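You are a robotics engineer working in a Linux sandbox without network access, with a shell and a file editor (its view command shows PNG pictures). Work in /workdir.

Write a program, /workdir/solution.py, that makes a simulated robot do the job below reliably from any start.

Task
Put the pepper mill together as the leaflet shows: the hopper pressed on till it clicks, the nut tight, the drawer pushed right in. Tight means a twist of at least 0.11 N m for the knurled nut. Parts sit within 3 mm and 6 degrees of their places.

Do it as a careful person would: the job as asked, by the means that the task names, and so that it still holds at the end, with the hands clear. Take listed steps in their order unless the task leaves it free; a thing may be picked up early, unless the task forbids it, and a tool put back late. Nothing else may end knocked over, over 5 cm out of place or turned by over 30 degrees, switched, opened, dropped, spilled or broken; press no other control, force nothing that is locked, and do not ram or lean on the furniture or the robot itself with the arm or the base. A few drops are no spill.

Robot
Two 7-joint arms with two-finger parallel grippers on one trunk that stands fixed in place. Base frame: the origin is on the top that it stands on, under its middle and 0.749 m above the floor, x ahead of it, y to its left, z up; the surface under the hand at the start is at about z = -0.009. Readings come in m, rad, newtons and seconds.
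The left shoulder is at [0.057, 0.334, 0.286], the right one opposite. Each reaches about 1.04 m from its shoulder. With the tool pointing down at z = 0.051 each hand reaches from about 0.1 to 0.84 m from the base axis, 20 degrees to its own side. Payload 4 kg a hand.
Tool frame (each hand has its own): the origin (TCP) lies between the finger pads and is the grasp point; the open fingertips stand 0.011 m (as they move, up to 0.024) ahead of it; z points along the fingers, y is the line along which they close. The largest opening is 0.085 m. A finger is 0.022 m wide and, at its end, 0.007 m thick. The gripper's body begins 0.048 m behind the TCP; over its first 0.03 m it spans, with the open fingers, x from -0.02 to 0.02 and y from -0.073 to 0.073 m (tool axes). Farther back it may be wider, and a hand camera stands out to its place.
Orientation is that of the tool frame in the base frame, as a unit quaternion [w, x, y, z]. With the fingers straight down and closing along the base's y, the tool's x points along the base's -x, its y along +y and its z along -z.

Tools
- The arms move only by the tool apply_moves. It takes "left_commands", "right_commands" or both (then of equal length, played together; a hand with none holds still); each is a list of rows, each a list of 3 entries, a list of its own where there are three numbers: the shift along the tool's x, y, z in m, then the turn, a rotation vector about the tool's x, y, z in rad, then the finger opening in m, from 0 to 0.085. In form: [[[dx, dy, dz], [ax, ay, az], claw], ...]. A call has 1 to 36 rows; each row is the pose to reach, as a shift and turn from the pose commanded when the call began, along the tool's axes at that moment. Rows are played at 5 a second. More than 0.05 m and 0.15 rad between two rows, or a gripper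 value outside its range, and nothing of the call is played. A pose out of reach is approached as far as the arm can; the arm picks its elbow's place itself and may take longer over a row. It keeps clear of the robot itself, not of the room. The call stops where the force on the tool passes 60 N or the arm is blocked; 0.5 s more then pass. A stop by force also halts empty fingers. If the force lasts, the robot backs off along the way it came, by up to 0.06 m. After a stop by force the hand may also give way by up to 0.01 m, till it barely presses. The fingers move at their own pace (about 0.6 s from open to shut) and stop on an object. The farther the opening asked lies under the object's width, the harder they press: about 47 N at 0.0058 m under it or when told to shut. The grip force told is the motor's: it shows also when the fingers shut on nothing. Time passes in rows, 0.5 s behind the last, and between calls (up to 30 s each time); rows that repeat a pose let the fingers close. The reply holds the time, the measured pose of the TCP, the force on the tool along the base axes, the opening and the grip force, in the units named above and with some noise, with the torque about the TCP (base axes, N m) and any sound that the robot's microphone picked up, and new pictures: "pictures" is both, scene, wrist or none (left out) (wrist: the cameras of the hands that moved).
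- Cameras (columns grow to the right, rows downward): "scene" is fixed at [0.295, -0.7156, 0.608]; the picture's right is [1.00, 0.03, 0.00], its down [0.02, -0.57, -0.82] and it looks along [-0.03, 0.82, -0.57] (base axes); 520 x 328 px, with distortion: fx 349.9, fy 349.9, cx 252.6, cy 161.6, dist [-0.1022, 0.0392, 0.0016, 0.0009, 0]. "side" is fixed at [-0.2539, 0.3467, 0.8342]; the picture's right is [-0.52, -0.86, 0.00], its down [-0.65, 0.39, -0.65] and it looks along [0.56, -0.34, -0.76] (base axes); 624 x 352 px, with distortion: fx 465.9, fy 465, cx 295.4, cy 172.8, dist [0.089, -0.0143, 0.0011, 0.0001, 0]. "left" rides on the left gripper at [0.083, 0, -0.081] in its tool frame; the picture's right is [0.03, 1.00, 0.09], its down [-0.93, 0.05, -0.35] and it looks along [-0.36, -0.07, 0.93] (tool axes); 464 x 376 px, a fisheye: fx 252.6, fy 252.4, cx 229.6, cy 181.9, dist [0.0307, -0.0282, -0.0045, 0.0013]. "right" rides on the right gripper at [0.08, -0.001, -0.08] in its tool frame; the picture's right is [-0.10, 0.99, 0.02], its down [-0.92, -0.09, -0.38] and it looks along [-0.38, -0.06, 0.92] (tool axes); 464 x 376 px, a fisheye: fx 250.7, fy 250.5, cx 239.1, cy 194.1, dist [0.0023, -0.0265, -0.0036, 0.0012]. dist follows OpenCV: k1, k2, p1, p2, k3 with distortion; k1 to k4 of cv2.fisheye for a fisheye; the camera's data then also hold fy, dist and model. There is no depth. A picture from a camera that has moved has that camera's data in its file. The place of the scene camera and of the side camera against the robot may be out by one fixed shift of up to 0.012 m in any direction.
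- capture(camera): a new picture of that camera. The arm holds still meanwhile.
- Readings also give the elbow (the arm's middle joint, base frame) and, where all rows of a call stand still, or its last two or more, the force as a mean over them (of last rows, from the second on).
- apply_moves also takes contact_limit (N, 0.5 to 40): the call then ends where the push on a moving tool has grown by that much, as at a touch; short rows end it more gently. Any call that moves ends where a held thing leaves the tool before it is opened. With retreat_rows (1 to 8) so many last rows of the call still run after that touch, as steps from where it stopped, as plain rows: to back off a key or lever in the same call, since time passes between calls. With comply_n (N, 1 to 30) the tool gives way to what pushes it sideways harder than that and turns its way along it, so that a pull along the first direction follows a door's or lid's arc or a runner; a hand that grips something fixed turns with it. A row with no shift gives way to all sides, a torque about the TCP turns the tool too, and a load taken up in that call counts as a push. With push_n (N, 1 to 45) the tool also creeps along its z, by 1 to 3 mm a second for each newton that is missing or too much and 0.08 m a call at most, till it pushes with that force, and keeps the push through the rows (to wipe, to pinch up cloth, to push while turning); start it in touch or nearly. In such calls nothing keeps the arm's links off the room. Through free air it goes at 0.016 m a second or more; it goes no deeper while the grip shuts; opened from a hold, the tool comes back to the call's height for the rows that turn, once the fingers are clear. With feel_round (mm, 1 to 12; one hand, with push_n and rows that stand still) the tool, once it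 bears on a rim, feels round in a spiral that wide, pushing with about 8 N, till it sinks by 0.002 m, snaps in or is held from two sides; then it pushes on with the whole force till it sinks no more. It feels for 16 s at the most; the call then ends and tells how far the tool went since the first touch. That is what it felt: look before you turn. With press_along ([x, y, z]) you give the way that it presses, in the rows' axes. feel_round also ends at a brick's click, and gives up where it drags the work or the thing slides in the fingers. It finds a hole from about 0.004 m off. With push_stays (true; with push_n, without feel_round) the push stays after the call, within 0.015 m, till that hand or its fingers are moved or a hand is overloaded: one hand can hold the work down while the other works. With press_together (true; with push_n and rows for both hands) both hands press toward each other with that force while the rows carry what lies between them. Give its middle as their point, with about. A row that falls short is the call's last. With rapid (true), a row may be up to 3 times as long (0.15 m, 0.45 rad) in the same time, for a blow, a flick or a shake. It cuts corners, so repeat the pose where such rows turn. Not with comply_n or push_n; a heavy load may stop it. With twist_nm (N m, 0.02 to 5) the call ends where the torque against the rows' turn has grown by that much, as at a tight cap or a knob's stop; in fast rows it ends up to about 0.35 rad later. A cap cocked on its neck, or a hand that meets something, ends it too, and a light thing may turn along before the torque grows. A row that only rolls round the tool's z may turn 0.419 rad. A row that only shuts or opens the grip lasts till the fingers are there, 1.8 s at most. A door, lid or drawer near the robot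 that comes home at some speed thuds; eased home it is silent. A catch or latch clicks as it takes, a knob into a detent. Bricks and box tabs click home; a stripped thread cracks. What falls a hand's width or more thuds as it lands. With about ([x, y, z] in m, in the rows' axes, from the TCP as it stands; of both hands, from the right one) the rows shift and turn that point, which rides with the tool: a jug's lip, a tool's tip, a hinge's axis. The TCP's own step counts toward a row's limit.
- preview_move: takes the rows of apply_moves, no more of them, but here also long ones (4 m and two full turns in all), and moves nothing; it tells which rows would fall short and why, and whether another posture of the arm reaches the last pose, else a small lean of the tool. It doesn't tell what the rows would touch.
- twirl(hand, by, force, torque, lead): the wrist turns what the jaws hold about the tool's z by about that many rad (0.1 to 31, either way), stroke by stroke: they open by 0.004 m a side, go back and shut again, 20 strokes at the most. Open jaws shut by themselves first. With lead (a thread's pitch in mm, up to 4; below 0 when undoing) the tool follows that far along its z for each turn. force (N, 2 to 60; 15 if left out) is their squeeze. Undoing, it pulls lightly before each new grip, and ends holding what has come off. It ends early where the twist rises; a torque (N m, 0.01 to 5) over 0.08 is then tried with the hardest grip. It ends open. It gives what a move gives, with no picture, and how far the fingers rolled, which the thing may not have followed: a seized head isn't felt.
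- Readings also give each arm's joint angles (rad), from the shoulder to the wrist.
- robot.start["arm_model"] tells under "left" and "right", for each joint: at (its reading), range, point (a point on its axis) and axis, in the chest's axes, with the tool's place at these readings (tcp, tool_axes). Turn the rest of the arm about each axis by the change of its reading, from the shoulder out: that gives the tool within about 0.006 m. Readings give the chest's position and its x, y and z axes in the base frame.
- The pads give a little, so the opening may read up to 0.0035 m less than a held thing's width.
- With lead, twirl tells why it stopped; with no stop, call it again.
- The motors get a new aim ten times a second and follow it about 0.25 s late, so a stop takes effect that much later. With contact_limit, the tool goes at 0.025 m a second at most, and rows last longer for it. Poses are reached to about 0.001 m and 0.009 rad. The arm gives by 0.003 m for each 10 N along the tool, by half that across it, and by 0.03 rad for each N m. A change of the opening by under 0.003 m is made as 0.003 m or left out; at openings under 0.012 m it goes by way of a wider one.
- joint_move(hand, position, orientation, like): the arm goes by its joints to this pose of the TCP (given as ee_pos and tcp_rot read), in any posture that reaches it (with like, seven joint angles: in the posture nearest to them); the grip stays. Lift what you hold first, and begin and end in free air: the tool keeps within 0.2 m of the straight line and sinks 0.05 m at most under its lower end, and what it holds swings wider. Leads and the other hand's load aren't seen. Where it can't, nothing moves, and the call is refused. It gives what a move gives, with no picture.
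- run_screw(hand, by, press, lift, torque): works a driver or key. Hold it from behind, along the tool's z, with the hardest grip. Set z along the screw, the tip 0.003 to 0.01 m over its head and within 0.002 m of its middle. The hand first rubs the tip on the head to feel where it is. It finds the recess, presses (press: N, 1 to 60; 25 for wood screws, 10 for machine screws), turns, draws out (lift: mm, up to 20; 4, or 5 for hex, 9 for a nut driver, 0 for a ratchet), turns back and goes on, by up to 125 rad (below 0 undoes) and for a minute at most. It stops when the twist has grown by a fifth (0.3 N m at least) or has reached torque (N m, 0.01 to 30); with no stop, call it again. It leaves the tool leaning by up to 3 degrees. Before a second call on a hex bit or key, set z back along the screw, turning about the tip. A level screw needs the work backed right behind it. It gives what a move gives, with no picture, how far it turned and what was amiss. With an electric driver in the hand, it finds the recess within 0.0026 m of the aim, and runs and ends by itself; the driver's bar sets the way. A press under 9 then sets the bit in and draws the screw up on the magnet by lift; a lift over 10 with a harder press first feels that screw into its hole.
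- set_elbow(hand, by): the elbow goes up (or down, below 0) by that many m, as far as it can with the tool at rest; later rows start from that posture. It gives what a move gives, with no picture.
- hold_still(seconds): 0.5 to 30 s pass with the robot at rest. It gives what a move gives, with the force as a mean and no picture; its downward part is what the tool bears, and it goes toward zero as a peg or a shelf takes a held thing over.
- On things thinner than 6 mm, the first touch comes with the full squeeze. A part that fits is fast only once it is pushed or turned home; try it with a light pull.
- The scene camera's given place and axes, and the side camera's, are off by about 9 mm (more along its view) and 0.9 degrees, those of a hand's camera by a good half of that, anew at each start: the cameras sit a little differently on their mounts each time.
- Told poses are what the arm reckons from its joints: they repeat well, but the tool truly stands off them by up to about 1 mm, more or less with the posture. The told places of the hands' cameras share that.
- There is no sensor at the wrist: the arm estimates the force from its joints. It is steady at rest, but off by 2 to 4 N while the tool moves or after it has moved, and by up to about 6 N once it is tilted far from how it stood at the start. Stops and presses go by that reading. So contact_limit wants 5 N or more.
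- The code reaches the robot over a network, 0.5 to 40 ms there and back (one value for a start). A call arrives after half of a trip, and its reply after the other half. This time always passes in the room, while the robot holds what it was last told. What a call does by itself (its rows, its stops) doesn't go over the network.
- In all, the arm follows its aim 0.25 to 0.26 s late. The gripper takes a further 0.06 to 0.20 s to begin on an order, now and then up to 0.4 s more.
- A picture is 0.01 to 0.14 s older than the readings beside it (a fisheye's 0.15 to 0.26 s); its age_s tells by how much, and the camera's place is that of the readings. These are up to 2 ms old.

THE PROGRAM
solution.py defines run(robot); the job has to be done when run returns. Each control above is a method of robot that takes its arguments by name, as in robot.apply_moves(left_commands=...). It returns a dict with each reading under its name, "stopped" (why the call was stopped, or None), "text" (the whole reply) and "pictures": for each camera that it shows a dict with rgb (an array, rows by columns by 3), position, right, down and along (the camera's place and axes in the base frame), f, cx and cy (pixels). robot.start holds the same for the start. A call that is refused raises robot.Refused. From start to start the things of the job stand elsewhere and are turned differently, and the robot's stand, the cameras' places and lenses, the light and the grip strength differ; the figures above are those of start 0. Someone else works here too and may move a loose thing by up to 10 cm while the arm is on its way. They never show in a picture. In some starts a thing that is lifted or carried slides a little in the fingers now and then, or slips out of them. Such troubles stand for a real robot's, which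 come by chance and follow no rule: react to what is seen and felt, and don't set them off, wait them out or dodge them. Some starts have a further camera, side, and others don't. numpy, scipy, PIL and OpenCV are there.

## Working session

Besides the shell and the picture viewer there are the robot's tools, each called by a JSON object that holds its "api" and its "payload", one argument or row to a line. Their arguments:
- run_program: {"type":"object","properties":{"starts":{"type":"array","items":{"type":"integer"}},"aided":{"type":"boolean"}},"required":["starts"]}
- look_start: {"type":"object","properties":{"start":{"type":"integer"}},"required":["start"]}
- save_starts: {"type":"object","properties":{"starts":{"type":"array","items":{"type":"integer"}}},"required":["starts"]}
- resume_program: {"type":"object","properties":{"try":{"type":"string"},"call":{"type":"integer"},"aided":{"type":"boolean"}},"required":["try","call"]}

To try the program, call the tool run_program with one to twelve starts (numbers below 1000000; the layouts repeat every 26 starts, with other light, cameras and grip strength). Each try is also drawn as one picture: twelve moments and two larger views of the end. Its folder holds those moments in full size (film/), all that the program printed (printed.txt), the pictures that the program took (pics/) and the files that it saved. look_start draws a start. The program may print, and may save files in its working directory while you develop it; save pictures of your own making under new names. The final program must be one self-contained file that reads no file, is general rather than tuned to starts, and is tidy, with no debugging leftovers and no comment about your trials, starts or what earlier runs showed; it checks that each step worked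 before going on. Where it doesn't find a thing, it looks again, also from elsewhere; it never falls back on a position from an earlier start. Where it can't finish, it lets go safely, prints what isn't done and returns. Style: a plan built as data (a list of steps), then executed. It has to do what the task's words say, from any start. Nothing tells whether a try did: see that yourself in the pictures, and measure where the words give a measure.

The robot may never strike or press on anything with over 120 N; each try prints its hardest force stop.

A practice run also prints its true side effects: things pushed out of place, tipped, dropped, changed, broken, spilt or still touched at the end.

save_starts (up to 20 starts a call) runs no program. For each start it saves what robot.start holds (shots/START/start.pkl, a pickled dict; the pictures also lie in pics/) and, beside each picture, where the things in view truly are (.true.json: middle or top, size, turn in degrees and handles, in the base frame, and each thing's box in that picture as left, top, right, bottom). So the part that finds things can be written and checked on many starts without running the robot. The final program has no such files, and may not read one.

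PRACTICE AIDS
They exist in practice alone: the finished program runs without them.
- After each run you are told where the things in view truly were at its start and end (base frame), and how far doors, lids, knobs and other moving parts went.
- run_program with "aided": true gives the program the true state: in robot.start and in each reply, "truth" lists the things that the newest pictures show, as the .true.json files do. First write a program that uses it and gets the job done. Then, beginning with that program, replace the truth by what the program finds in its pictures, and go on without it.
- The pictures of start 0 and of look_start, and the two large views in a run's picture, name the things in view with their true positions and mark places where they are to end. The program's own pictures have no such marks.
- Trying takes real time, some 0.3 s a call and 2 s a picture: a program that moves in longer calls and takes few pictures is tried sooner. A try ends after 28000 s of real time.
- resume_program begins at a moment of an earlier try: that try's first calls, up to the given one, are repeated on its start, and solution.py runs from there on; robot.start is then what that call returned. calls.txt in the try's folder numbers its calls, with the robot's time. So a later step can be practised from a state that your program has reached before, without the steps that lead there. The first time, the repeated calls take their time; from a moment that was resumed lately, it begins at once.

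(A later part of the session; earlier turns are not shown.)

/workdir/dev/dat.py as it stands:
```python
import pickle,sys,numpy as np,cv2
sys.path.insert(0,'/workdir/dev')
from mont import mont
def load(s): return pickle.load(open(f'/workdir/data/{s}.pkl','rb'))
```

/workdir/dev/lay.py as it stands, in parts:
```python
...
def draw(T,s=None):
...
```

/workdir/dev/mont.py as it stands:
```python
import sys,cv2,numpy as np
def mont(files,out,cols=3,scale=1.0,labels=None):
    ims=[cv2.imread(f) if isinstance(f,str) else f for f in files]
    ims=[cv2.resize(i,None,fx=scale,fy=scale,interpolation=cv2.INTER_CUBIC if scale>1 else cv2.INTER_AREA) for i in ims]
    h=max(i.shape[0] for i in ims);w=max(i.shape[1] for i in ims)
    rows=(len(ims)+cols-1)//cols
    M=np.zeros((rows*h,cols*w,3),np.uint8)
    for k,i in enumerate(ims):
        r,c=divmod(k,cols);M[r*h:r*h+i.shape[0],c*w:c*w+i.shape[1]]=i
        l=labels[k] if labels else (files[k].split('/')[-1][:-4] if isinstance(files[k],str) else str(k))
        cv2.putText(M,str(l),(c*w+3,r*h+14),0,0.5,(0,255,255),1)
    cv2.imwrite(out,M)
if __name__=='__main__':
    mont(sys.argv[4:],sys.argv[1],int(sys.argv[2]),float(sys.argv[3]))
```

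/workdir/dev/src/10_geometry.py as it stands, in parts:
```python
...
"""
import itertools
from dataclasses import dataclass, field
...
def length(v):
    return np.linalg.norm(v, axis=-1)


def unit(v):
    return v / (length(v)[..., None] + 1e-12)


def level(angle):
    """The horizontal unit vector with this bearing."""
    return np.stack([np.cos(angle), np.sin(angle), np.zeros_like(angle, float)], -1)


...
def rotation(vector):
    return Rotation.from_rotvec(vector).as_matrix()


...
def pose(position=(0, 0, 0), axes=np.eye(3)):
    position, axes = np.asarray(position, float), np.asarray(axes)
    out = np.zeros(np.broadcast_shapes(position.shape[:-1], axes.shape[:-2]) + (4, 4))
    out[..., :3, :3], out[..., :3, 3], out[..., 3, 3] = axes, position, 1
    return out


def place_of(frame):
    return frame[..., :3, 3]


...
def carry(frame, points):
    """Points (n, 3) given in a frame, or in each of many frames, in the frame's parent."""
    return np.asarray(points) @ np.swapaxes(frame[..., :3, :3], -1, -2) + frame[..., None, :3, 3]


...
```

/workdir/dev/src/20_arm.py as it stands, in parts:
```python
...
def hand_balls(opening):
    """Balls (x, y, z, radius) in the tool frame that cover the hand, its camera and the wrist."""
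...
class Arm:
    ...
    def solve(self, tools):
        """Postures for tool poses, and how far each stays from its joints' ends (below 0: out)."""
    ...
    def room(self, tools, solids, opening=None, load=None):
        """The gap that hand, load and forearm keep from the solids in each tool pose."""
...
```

View /tmp/m.png

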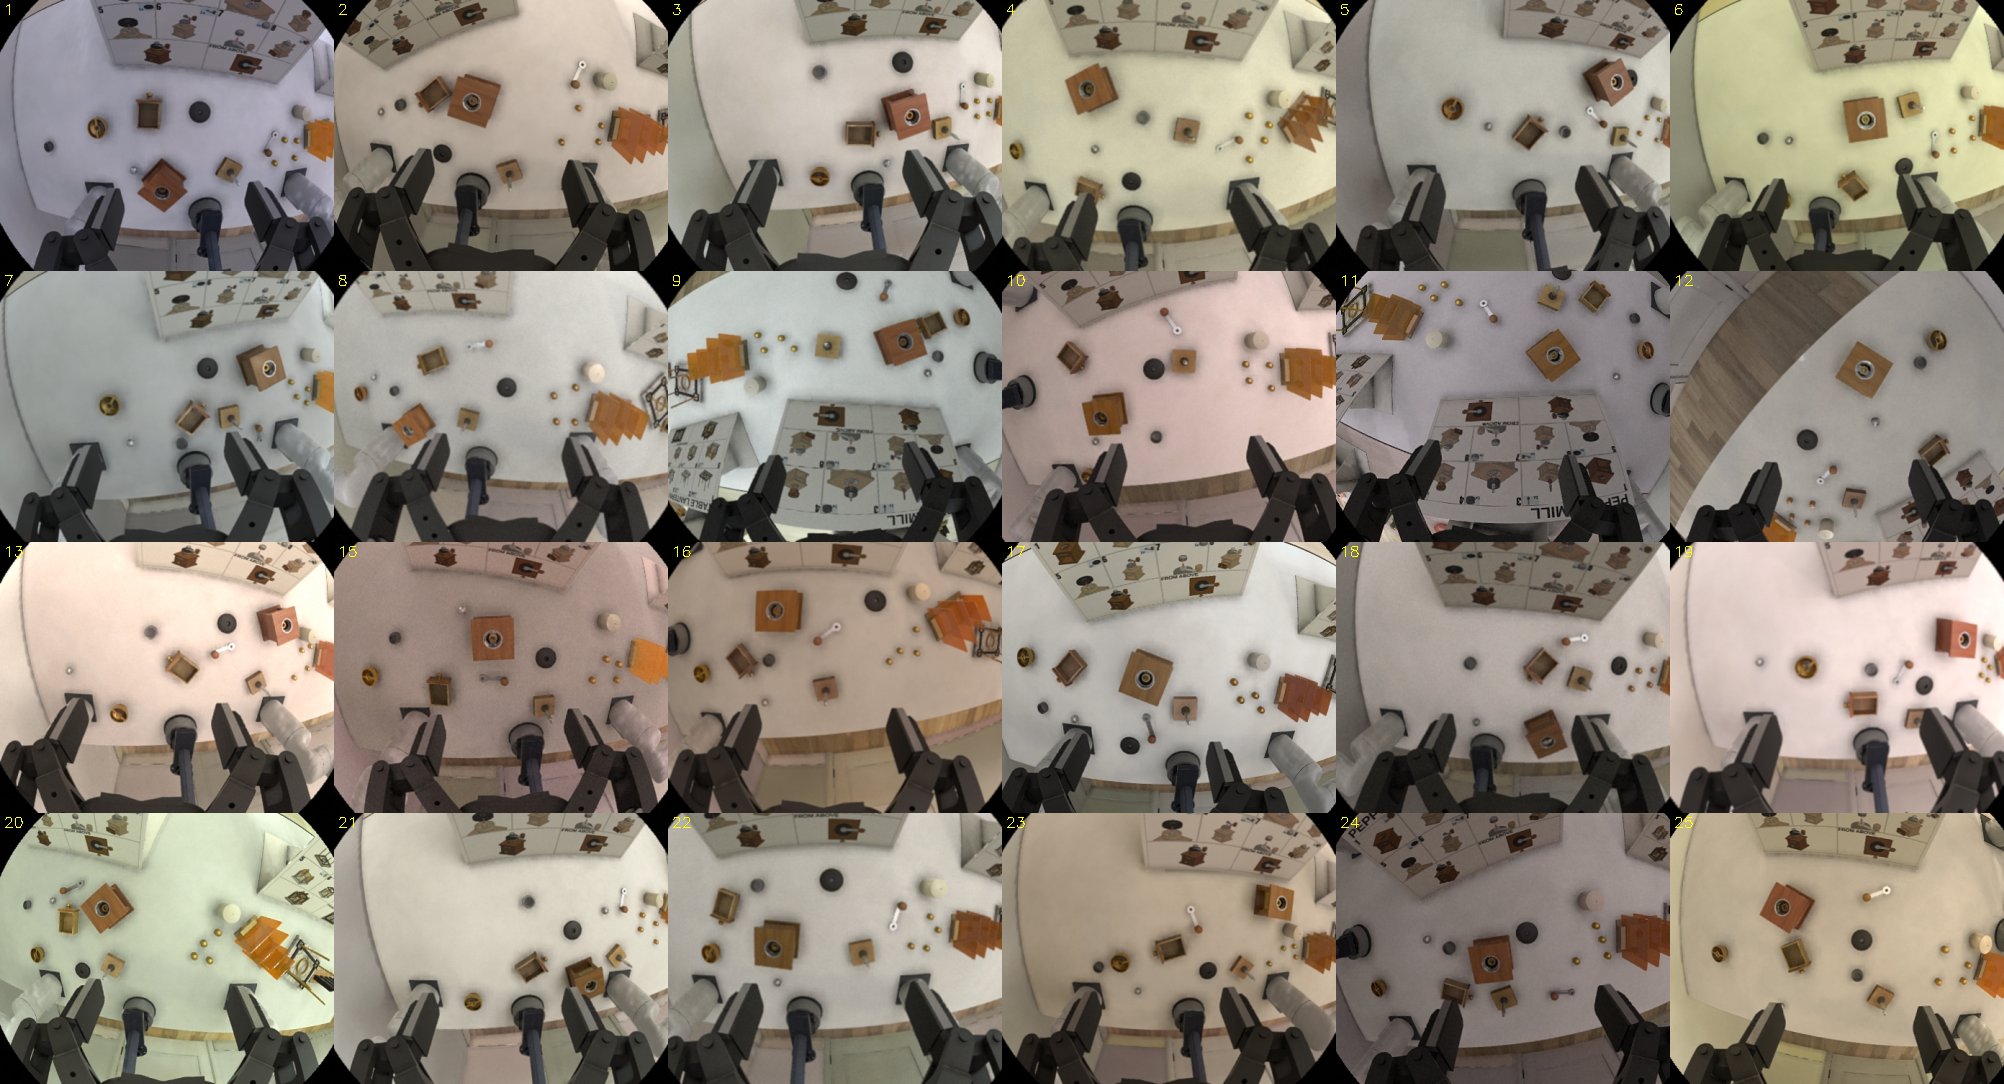

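```bash
cd /workdir && cat > dev/src/30_view.py <<'E'


# ---------------------------------------------------------------------------- pictures

MOUNT_SPREAD = np.array([0.003, 0.003, 0.005, 0.006, 0.006, 0.006])


def sample(image, pixels):
    """Bilinear values of an image at pixels (..., 2); zero outside of it."""
    flat = np.float32(pixels).reshape(-1, 2)
    padded = np.resize(flat, (len(flat) // 1024 + 1, 1024, 2))
    values = cv2.remap(image, padded, None, cv2.INTER_LINEAR).reshape(-1, *image.shape[2:])
    return values[:len(flat)].reshape(pixels.shape[:-1] + image.shape[2:])


def blur(image, sigma):
    return cv2.GaussianBlur(np.float32(image), (0, 0), sigma)


class View:
    """A picture of a hand's fisheye camera.

    `mount` is the shift and turn by which that camera sits off its told place; all views of one
    camera share it. `hidden` are balls (x, y, z, radius) in the base frame that block the view.
    """

    def __init__(self, picture, mount, hidden):
        axes = np.column_stack([picture[name] for name in ("right", "down", "along")])
        self.told = pose(picture["position"], Rotation.from_matrix(axes).as_matrix())
        self.mount = mount
        self.focal = np.array([picture["f"], picture["fy"]])
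        self.centre = np.array([picture["cx"], picture["cy"]])
        self.lens = np.r_[np.array(picture["dist"])[::-1], 1.0]
        self.rgb = np.asarray(picture["rgb"])
        self.pixels = np.indices(self.rgb.shape[1::-1]).T.astype(float)
        rays = self.rays(self.pixels)
        black = ndimage.label(blur(self.rgb.max(-1), 1) < 12)[0]
        corners = np.isin(black, black[[0, 0, -1, -1], [0, -1, 0, -1]]) & (black > 0)
        usable = ~ndimage.binary_dilation(corners, iterations=9)
        for ball in hidden:
            toward = ball[:3] - self.place
            usable &= rays @ toward < np.sqrt(max(toward @ toward - ball[3] ** 2, 1e-6))
        self.usable = np.float32(ndimage.binary_erosion(usable))

    @property
    def frame(self):
        return self.told @ pose(self.mount[:3], rotation(self.mount[3:]))

    @property
    def place(self):
        return place_of(self.frame)

    def project(self, points):
        frame = self.frame
        local = (points - place_of(frame)) @ frame[:3, :3]
        aside = np.hypot(local[..., 0], local[..., 1]) + 1e-12
        angle = np.arctan2(aside, local[..., 2])
        radius = angle * np.polyval(self.lens, np.minimum(angle, 1.3) ** 2)
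        return self.centre + self.focal * local[..., :2] * (radius / aside)[..., None]

    def rays(self, pixels):
        flat = (pixels - self.centre) / self.focal
        angles = np.linspace(0, 1.4, 300)
        angle = np.interp(length(flat), angles * np.polyval(self.lens, angles ** 2), angles)[..., None]
        return np.concatenate([unit(flat) * np.sin(angle), np.cos(angle)], -1) @ self.frame[:3, :3].T

    @functools.cached_property
    def features(self):
        grey = np.sqrt(blur(self.rgb.mean(-1), 0.5))
        grey = np.uint8(np.clip(grey / np.percentile(grey, 90) * 235, 0, 255))
        finder = cv2.SIFT_create(900, 4, 0.02, 10, 1.3, enable_precise_upscale=True)
        spots, looks = finder.detectAndCompute(grey, np.uint8(blur(self.usable, 3) > 0.95))
        if not spots:
            return np.zeros((0, 2)), np.zeros((0, 128))
        return np.array([spot.pt for spot in spots]), unit(np.sqrt(looks))


def crossing(first, first_rays, second, second_rays):
    """Where rays of two views pass each other, and the angle by which they miss."""
    base, normal = second.place - first.place, np.cross(first_rays, second_rays)
    square = (normal * normal).sum(-1) + 1e-12
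    near = (np.cross(base, second_rays) * normal).sum(-1) / square
    far = (np.cross(base, first_rays) * normal).sum(-1) / square
    spread = np.hypot(length(np.cross(base, first_rays)), length(np.cross(base, second_rays)))
    miss = np.where(np.minimum(near, far) > 0.05, normal @ base / spread, 1.0)
    return first.place + near[..., None] * first_rays, miss


def match(first, second, tolerance):
    """The pixels in two views of features that look alike and may be one point in the room."""
    (spots, looks), (other_spots, other_looks) = first.features, second.features
    likeness = looks @ other_looks.T
    if not likeness.size:
        return spots[:0], spots[:0]
    mine, other = np.nonzero((likeness > 0.88) & (likeness > likeness.max(0) - 0.01)
                             & (likeness > likeness.max(1)[:, None] - 0.01))
    spots, other_spots = spots[mine], other_spots[other]
    points, miss = crossing(first, first.rays(spots), second, second.rays(other_spots))
    good = (np.abs(miss) < tolerance) & (np.abs(points[:, 2] - 0.14) < 0.19)
    return spots[good], other_spots[good]


def slopes(function, vectors, step=1e-5):
    """A function's values and their derivatives by the entries of the vectors that it reads."""
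    values, columns = function(), []
    for vector in vectors:
        for index in range(len(vector)):
            vector[index] += step
            columns.append((function() - values) / step)
            vector[index] -= step
    return values, np.array(columns).T


def calibrate(views, mounts):
    """Adjusts the cameras' mounts till matched rays meet.

    Returns what is then known of the mounts (an inverse covariance) and the points where they meet.
    """
    pairs = [(a, b, *match(a, b, 0.025)) for a, b in itertools.combinations(views, 2)
             if 0.05 < length(a.place - b.place) < 0.45]

    def crossings():
        found = [crossing(a, a.rays(mine), b, b.rays(other)) for a, b, mine, other in pairs]
        return [np.concatenate(column) for column in zip(*found)]

    prior = np.diag(np.tile(MOUNT_SPREAD, 2) ** -2.0)
    for scale in np.geomspace(0.012, 0.0015, 7):
        miss, jacobian = slopes(lambda: crossings()[1], [mounts])
        weighted = jacobian.T * (np.abs(jacobian).max(1) < 100) / (scale + miss ** 2 / scale) ** 2 / 8
        known = prior + weighted @ jacobian
        mounts -= np.linalg.solve(known, prior @ mounts + weighted @ miss)
    points, miss = crossings()
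    return known, points[np.abs(miss) < 0.003]
E
sed -i 's/^import itertools/import functools\nimport itertools/' dev/src/10_geometry.py
cat >> dev/dat.py <<'E'
import glob
for f in sorted(glob.glob('/workdir/dev/src/[1-5]*.py')): exec(compile(open(f).read(),f,'exec'))
np.set_printoptions(precision=4,suppress=True,linewidth=170)
def toolof(p):
    r=p['reply'];c=p['cam']
    return pose(r[c+'_ee_pos'],Rotation.from_quat(np.roll(r[c+'_tcp_rot'],-1)).as_matrix())
def views(s,mounts=None,tags=None):
    D=load(s); mounts=np.zeros(12) if mounts is None else mounts; V=[]
    for p in D['pics']:
        if p['cam'] not in('left','right'): continue
        if tags and p['tag'] not in tags: continue
        b=hand_balls(p['reply'][p['cam']+'_width']); b=b[(b[:,2]>-0.09)]
        v=View(p,mounts[:6] if p['cam']=='left' else mounts[6:],np.c_[carry(toolof(p),b[:,:3]),b[:,3]+0.002])
        v.tag=p['tag'];v.cam=p['cam'];v.truth={t['name']:t for t in p['reply']['truth']};V.append(v)
    return V,mounts,D['truth']
E
cat > dev/t1.py <<'E'
from dat import *
import time
ims=[]
for s in map(int,sys.argv[1:]):
    t=time.time();V,m,T=views(s,tags=['survey']);t1=time.time()
    K,P=calibrate(V,m)
    print(s,len(P),round(t1-t,1),round(time.time()-t1,1),(m*1000).round(1),(1000*np.sqrt(np.diag(np.linalg.inv(K)))[:6]).round(1))
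    from lay import draw
    im=cv2.resize(draw(T),None,fx=1.5,fy=1.5)
    for p in P: cv2.circle(im,(int(1.5*(200-230*p[1])),int(1.5*(250-230*p[0]))),1,tuple(int(c) for c in cv2.applyColorMap(np.uint8([[np.clip(p[2]/0.3*255,0,255)]]),cv2.COLORMAP_JET)[0,0]),-1)
    ims.append(im)
ims.append(np.uint8(V[5].rgb[:,:,::-1]*0.7+70*(1-V[5].usable[...,None])*np.array([0,0,1])))
mont(ims,'/tmp/m.png',3)
E
python dev/t1.py 1 9 12 15 25
```

```text
1 3138 0.3 1.8 [ 1.1  3.8  1.3  3.2  5.4 -1.4 -5.9  0.4  0.5  1.7  3.7  1.9] [0.3 0.7 2.3 0.8 0.6 0.5]
9 2115 0.3 1.6 [ 4.5 -1.9 -1.  -2.3 -2.4  7.3  1.8  2.4 -1.  -1.2 11.2  4.9] [0.4 0.7 2.4 1.  0.9 0.7]
12 1878 0.2 1.6 [ 0.3 -0.7  5.4 -1.1 -5.7 -3.3 -1.5  2.8 -4.4  1.8  1.5 -6.3] [0.6 1.  2.7 1.3 0.9 0.7]
15 2332 0.2 1.6 [-3.5 -0.1 -8.6  2.5  6.1 -6.1  4.6  0.5  3.8  8.7  4.1  1.5] [0.4 1.  2.5 1.1 0.8 0.6]
25 2226 0.2 1.6 [ 0.3  1.8  0.6 -2.3 -9.7  1.3 -3.2 -1.7 -0.1 -4.2  0.7 -0.2] [0.5 0.8 2.5 1.2 0.9 0.5]
```

View /tmp/m.png

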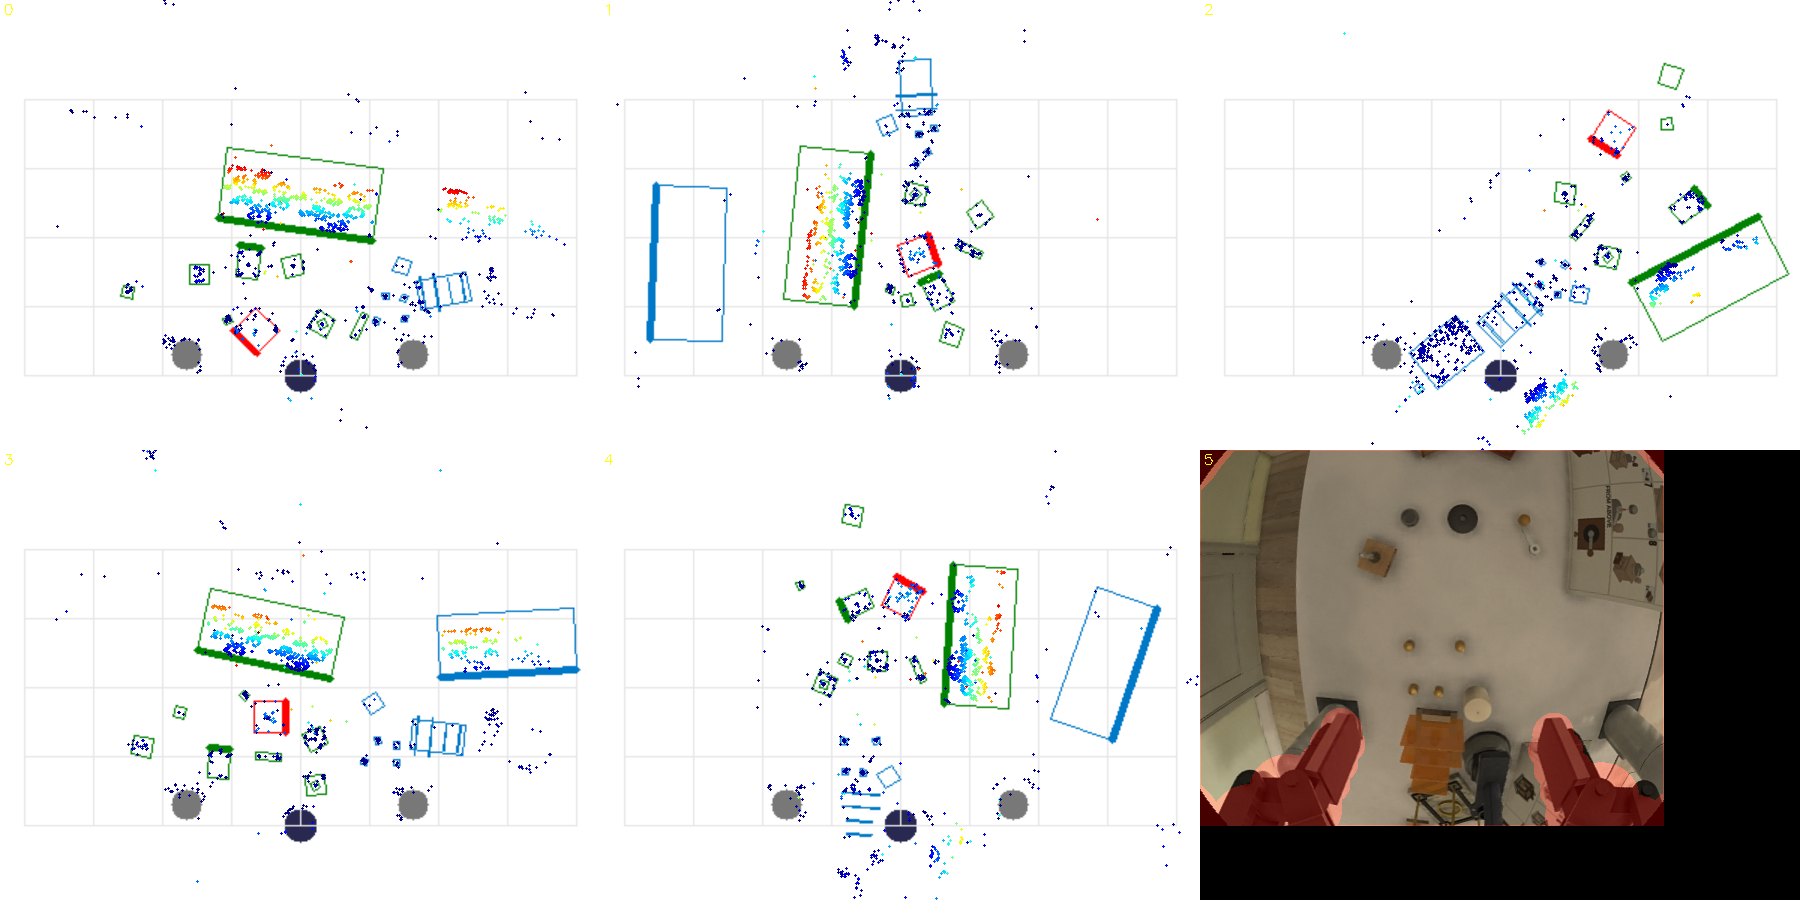

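```bash
cd /workdir && python - <<'E'
s=open('dev/src/30_view.py').read()
s=s.replace('''    @functools.cached_property
    def features''','''    @functools.cached_property
    def tones(self):
        """Each pixel's warmth and darkness against the bare top, its unevenness and its usability."""
        logs = np.log(blur(self.rgb, 0.6) + 6)
        light, warm = logs.mean(-1), logs[..., 0] - logs[..., 2]
        uneven = np.hypot(*np.gradient(blur(light, 1.0)))
        usable = self.usable > 0
        bright = usable & (light > np.percentile(light[usable], 70) - 0.5)
        warm -= np.percentile(blur(warm, 2)[bright], 30)
        bare = bright & (np.abs(blur(warm, 2)) < 0.12) & (blur(uneven, 2) < 0.012)
        dark = blur(light * bare, 16) / (blur(bare, 16) + 1e-9) - light
        return np.dstack([warm, dark.clip(-1, 2), uneven, self.usable]).astype(np.float32)

    @functools.cached_property
    def features''')
open('dev/src/30_view.py','w').write(s)
E
cat > dev/t2.py <<'E'
from dat import *
import time,warnings;warnings.simplefilter('ignore')
ims=[]
for s in map(int,sys.argv[1:]):
    V,m,T=views(s,tags=['survey']);K,P=calibrate(V,m)
    z0=T['pepper mill case']['foot_top_z'][0]
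    c=np.mean([T[n]['centre'] for n in('brass hopper','crank','knurled nut','burr ring','hopper lid')],0)
    X,Y=np.meshgrid(c[0]+np.arange(0.22,-0.22,-0.0015),c[1]+np.arange(0.42,-0.48,-0.0015),indexing='ij')
    G=np.stack([X,Y,0*X+z0+0.012],-1);A=[]
    for v in V:
        t=sample(v.tones,v.project(G)); d=unit(v.place-G)[...,2]
        t[(t[...,3]<0.99)|(d<0.7)]=np.nan; A.append(t)
    M=np.nan_to_num(np.nanmedian(A,0))
    ims+=[np.uint8(np.clip(np.dstack([200-M[...,1]*200-M[...,0]*120,200-M[...,1]*200,200-M[...,1]*200+M[...,0]*120]),0,255))]
mont(ims,'/tmp/m.png',3,labels=sys.argv[1:])
E
time python dev/t2.py 1 3 8 12 13 15 17 19 24
```

```text
real	0m23.980s
user	0m28.647s
sys	0m1.353s
```

View /tmp/m.png

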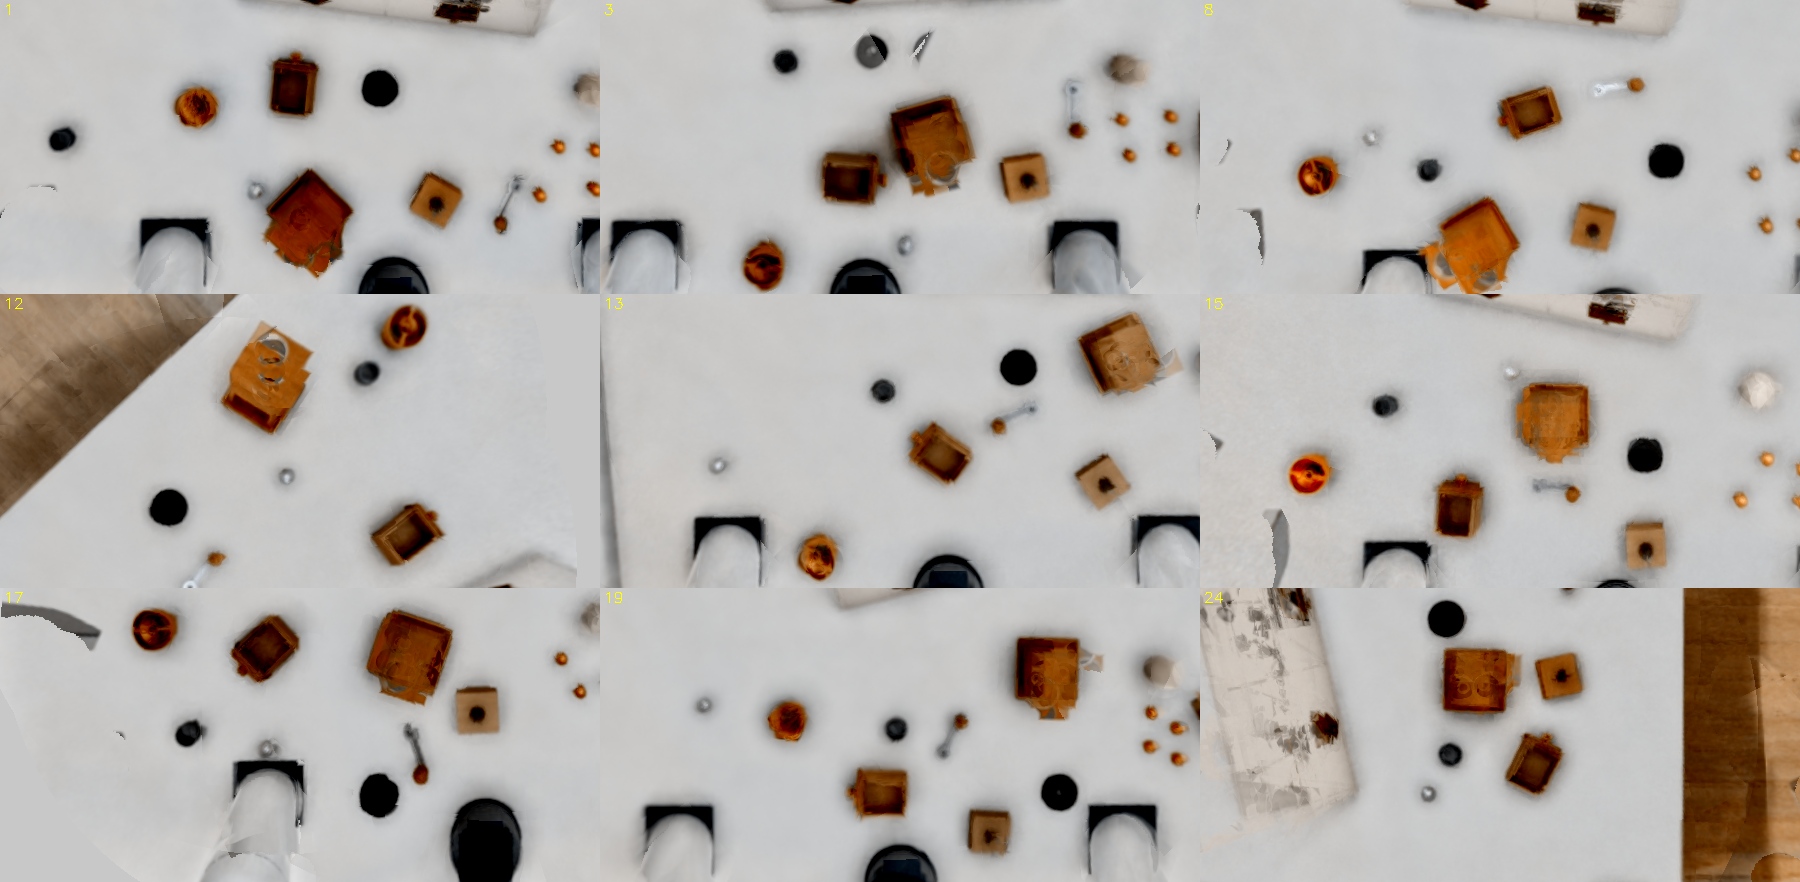

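```bash
cd /workdir && cat >> dev/dat.py <<'E'
NAMES={'case':'pepper mill case','spindle':'grinder spindle','ring':'burr ring','hopper':'brass hopper','lid':'hopper lid','crank':'crank','nut':'knurled nut','drawer':'pepper drawer','block':'spindle block'}
def crop(v,c,half,n=400,pts=None,g=0.75):
    u=v.project(np.array(c,float));r=half/length(np.array(c)-v.place)*v.focal[0];k=n/2/r
    M=np.array([[k,0,n/2-k*u[0]],[0,k,n/2-k*u[1]]])
    im=cv2.warpAffine(v.rgb[:,:,::-1],M,(n,n),flags=cv2.INTER_CUBIC)
    im=np.uint8(255*np.clip(im/max(1,np.percentile(im,99)),0,1)**g)
    for P,col in (pts or []):
        for q in P: cv2.circle(im,tuple(int(round(x*8)) for x in M@[q[0],q[1],1]),9,col,-1,cv2.LINE_AA,3)
    return im
E
cat > dev/t3.py <<'E'
from dat import *
ims=[]
for s in (17,20,10):
    V,m,T=views(s)
    for k in('case','spindle','ring','hopper','lid','crank','nut','drawer'):
        n=NAMES[k];W=[v for v in V if v.tag==n]
        if k=='case': W.sort(key=lambda v:-(v.place-T[n]['centre'])@level(np.radians(T[n]['yaw']-90)))
        ims.append(crop(W[0],T[n]['centre'],max(T[n]['size'])*0.7+0.004+0.015*(k=='case'),330))
mont([ims[i+8*j] for i in range(8) for j in range(3)],'/tmp/m.png',6)
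E
python dev/t3.py
```

```text
(no output)
```

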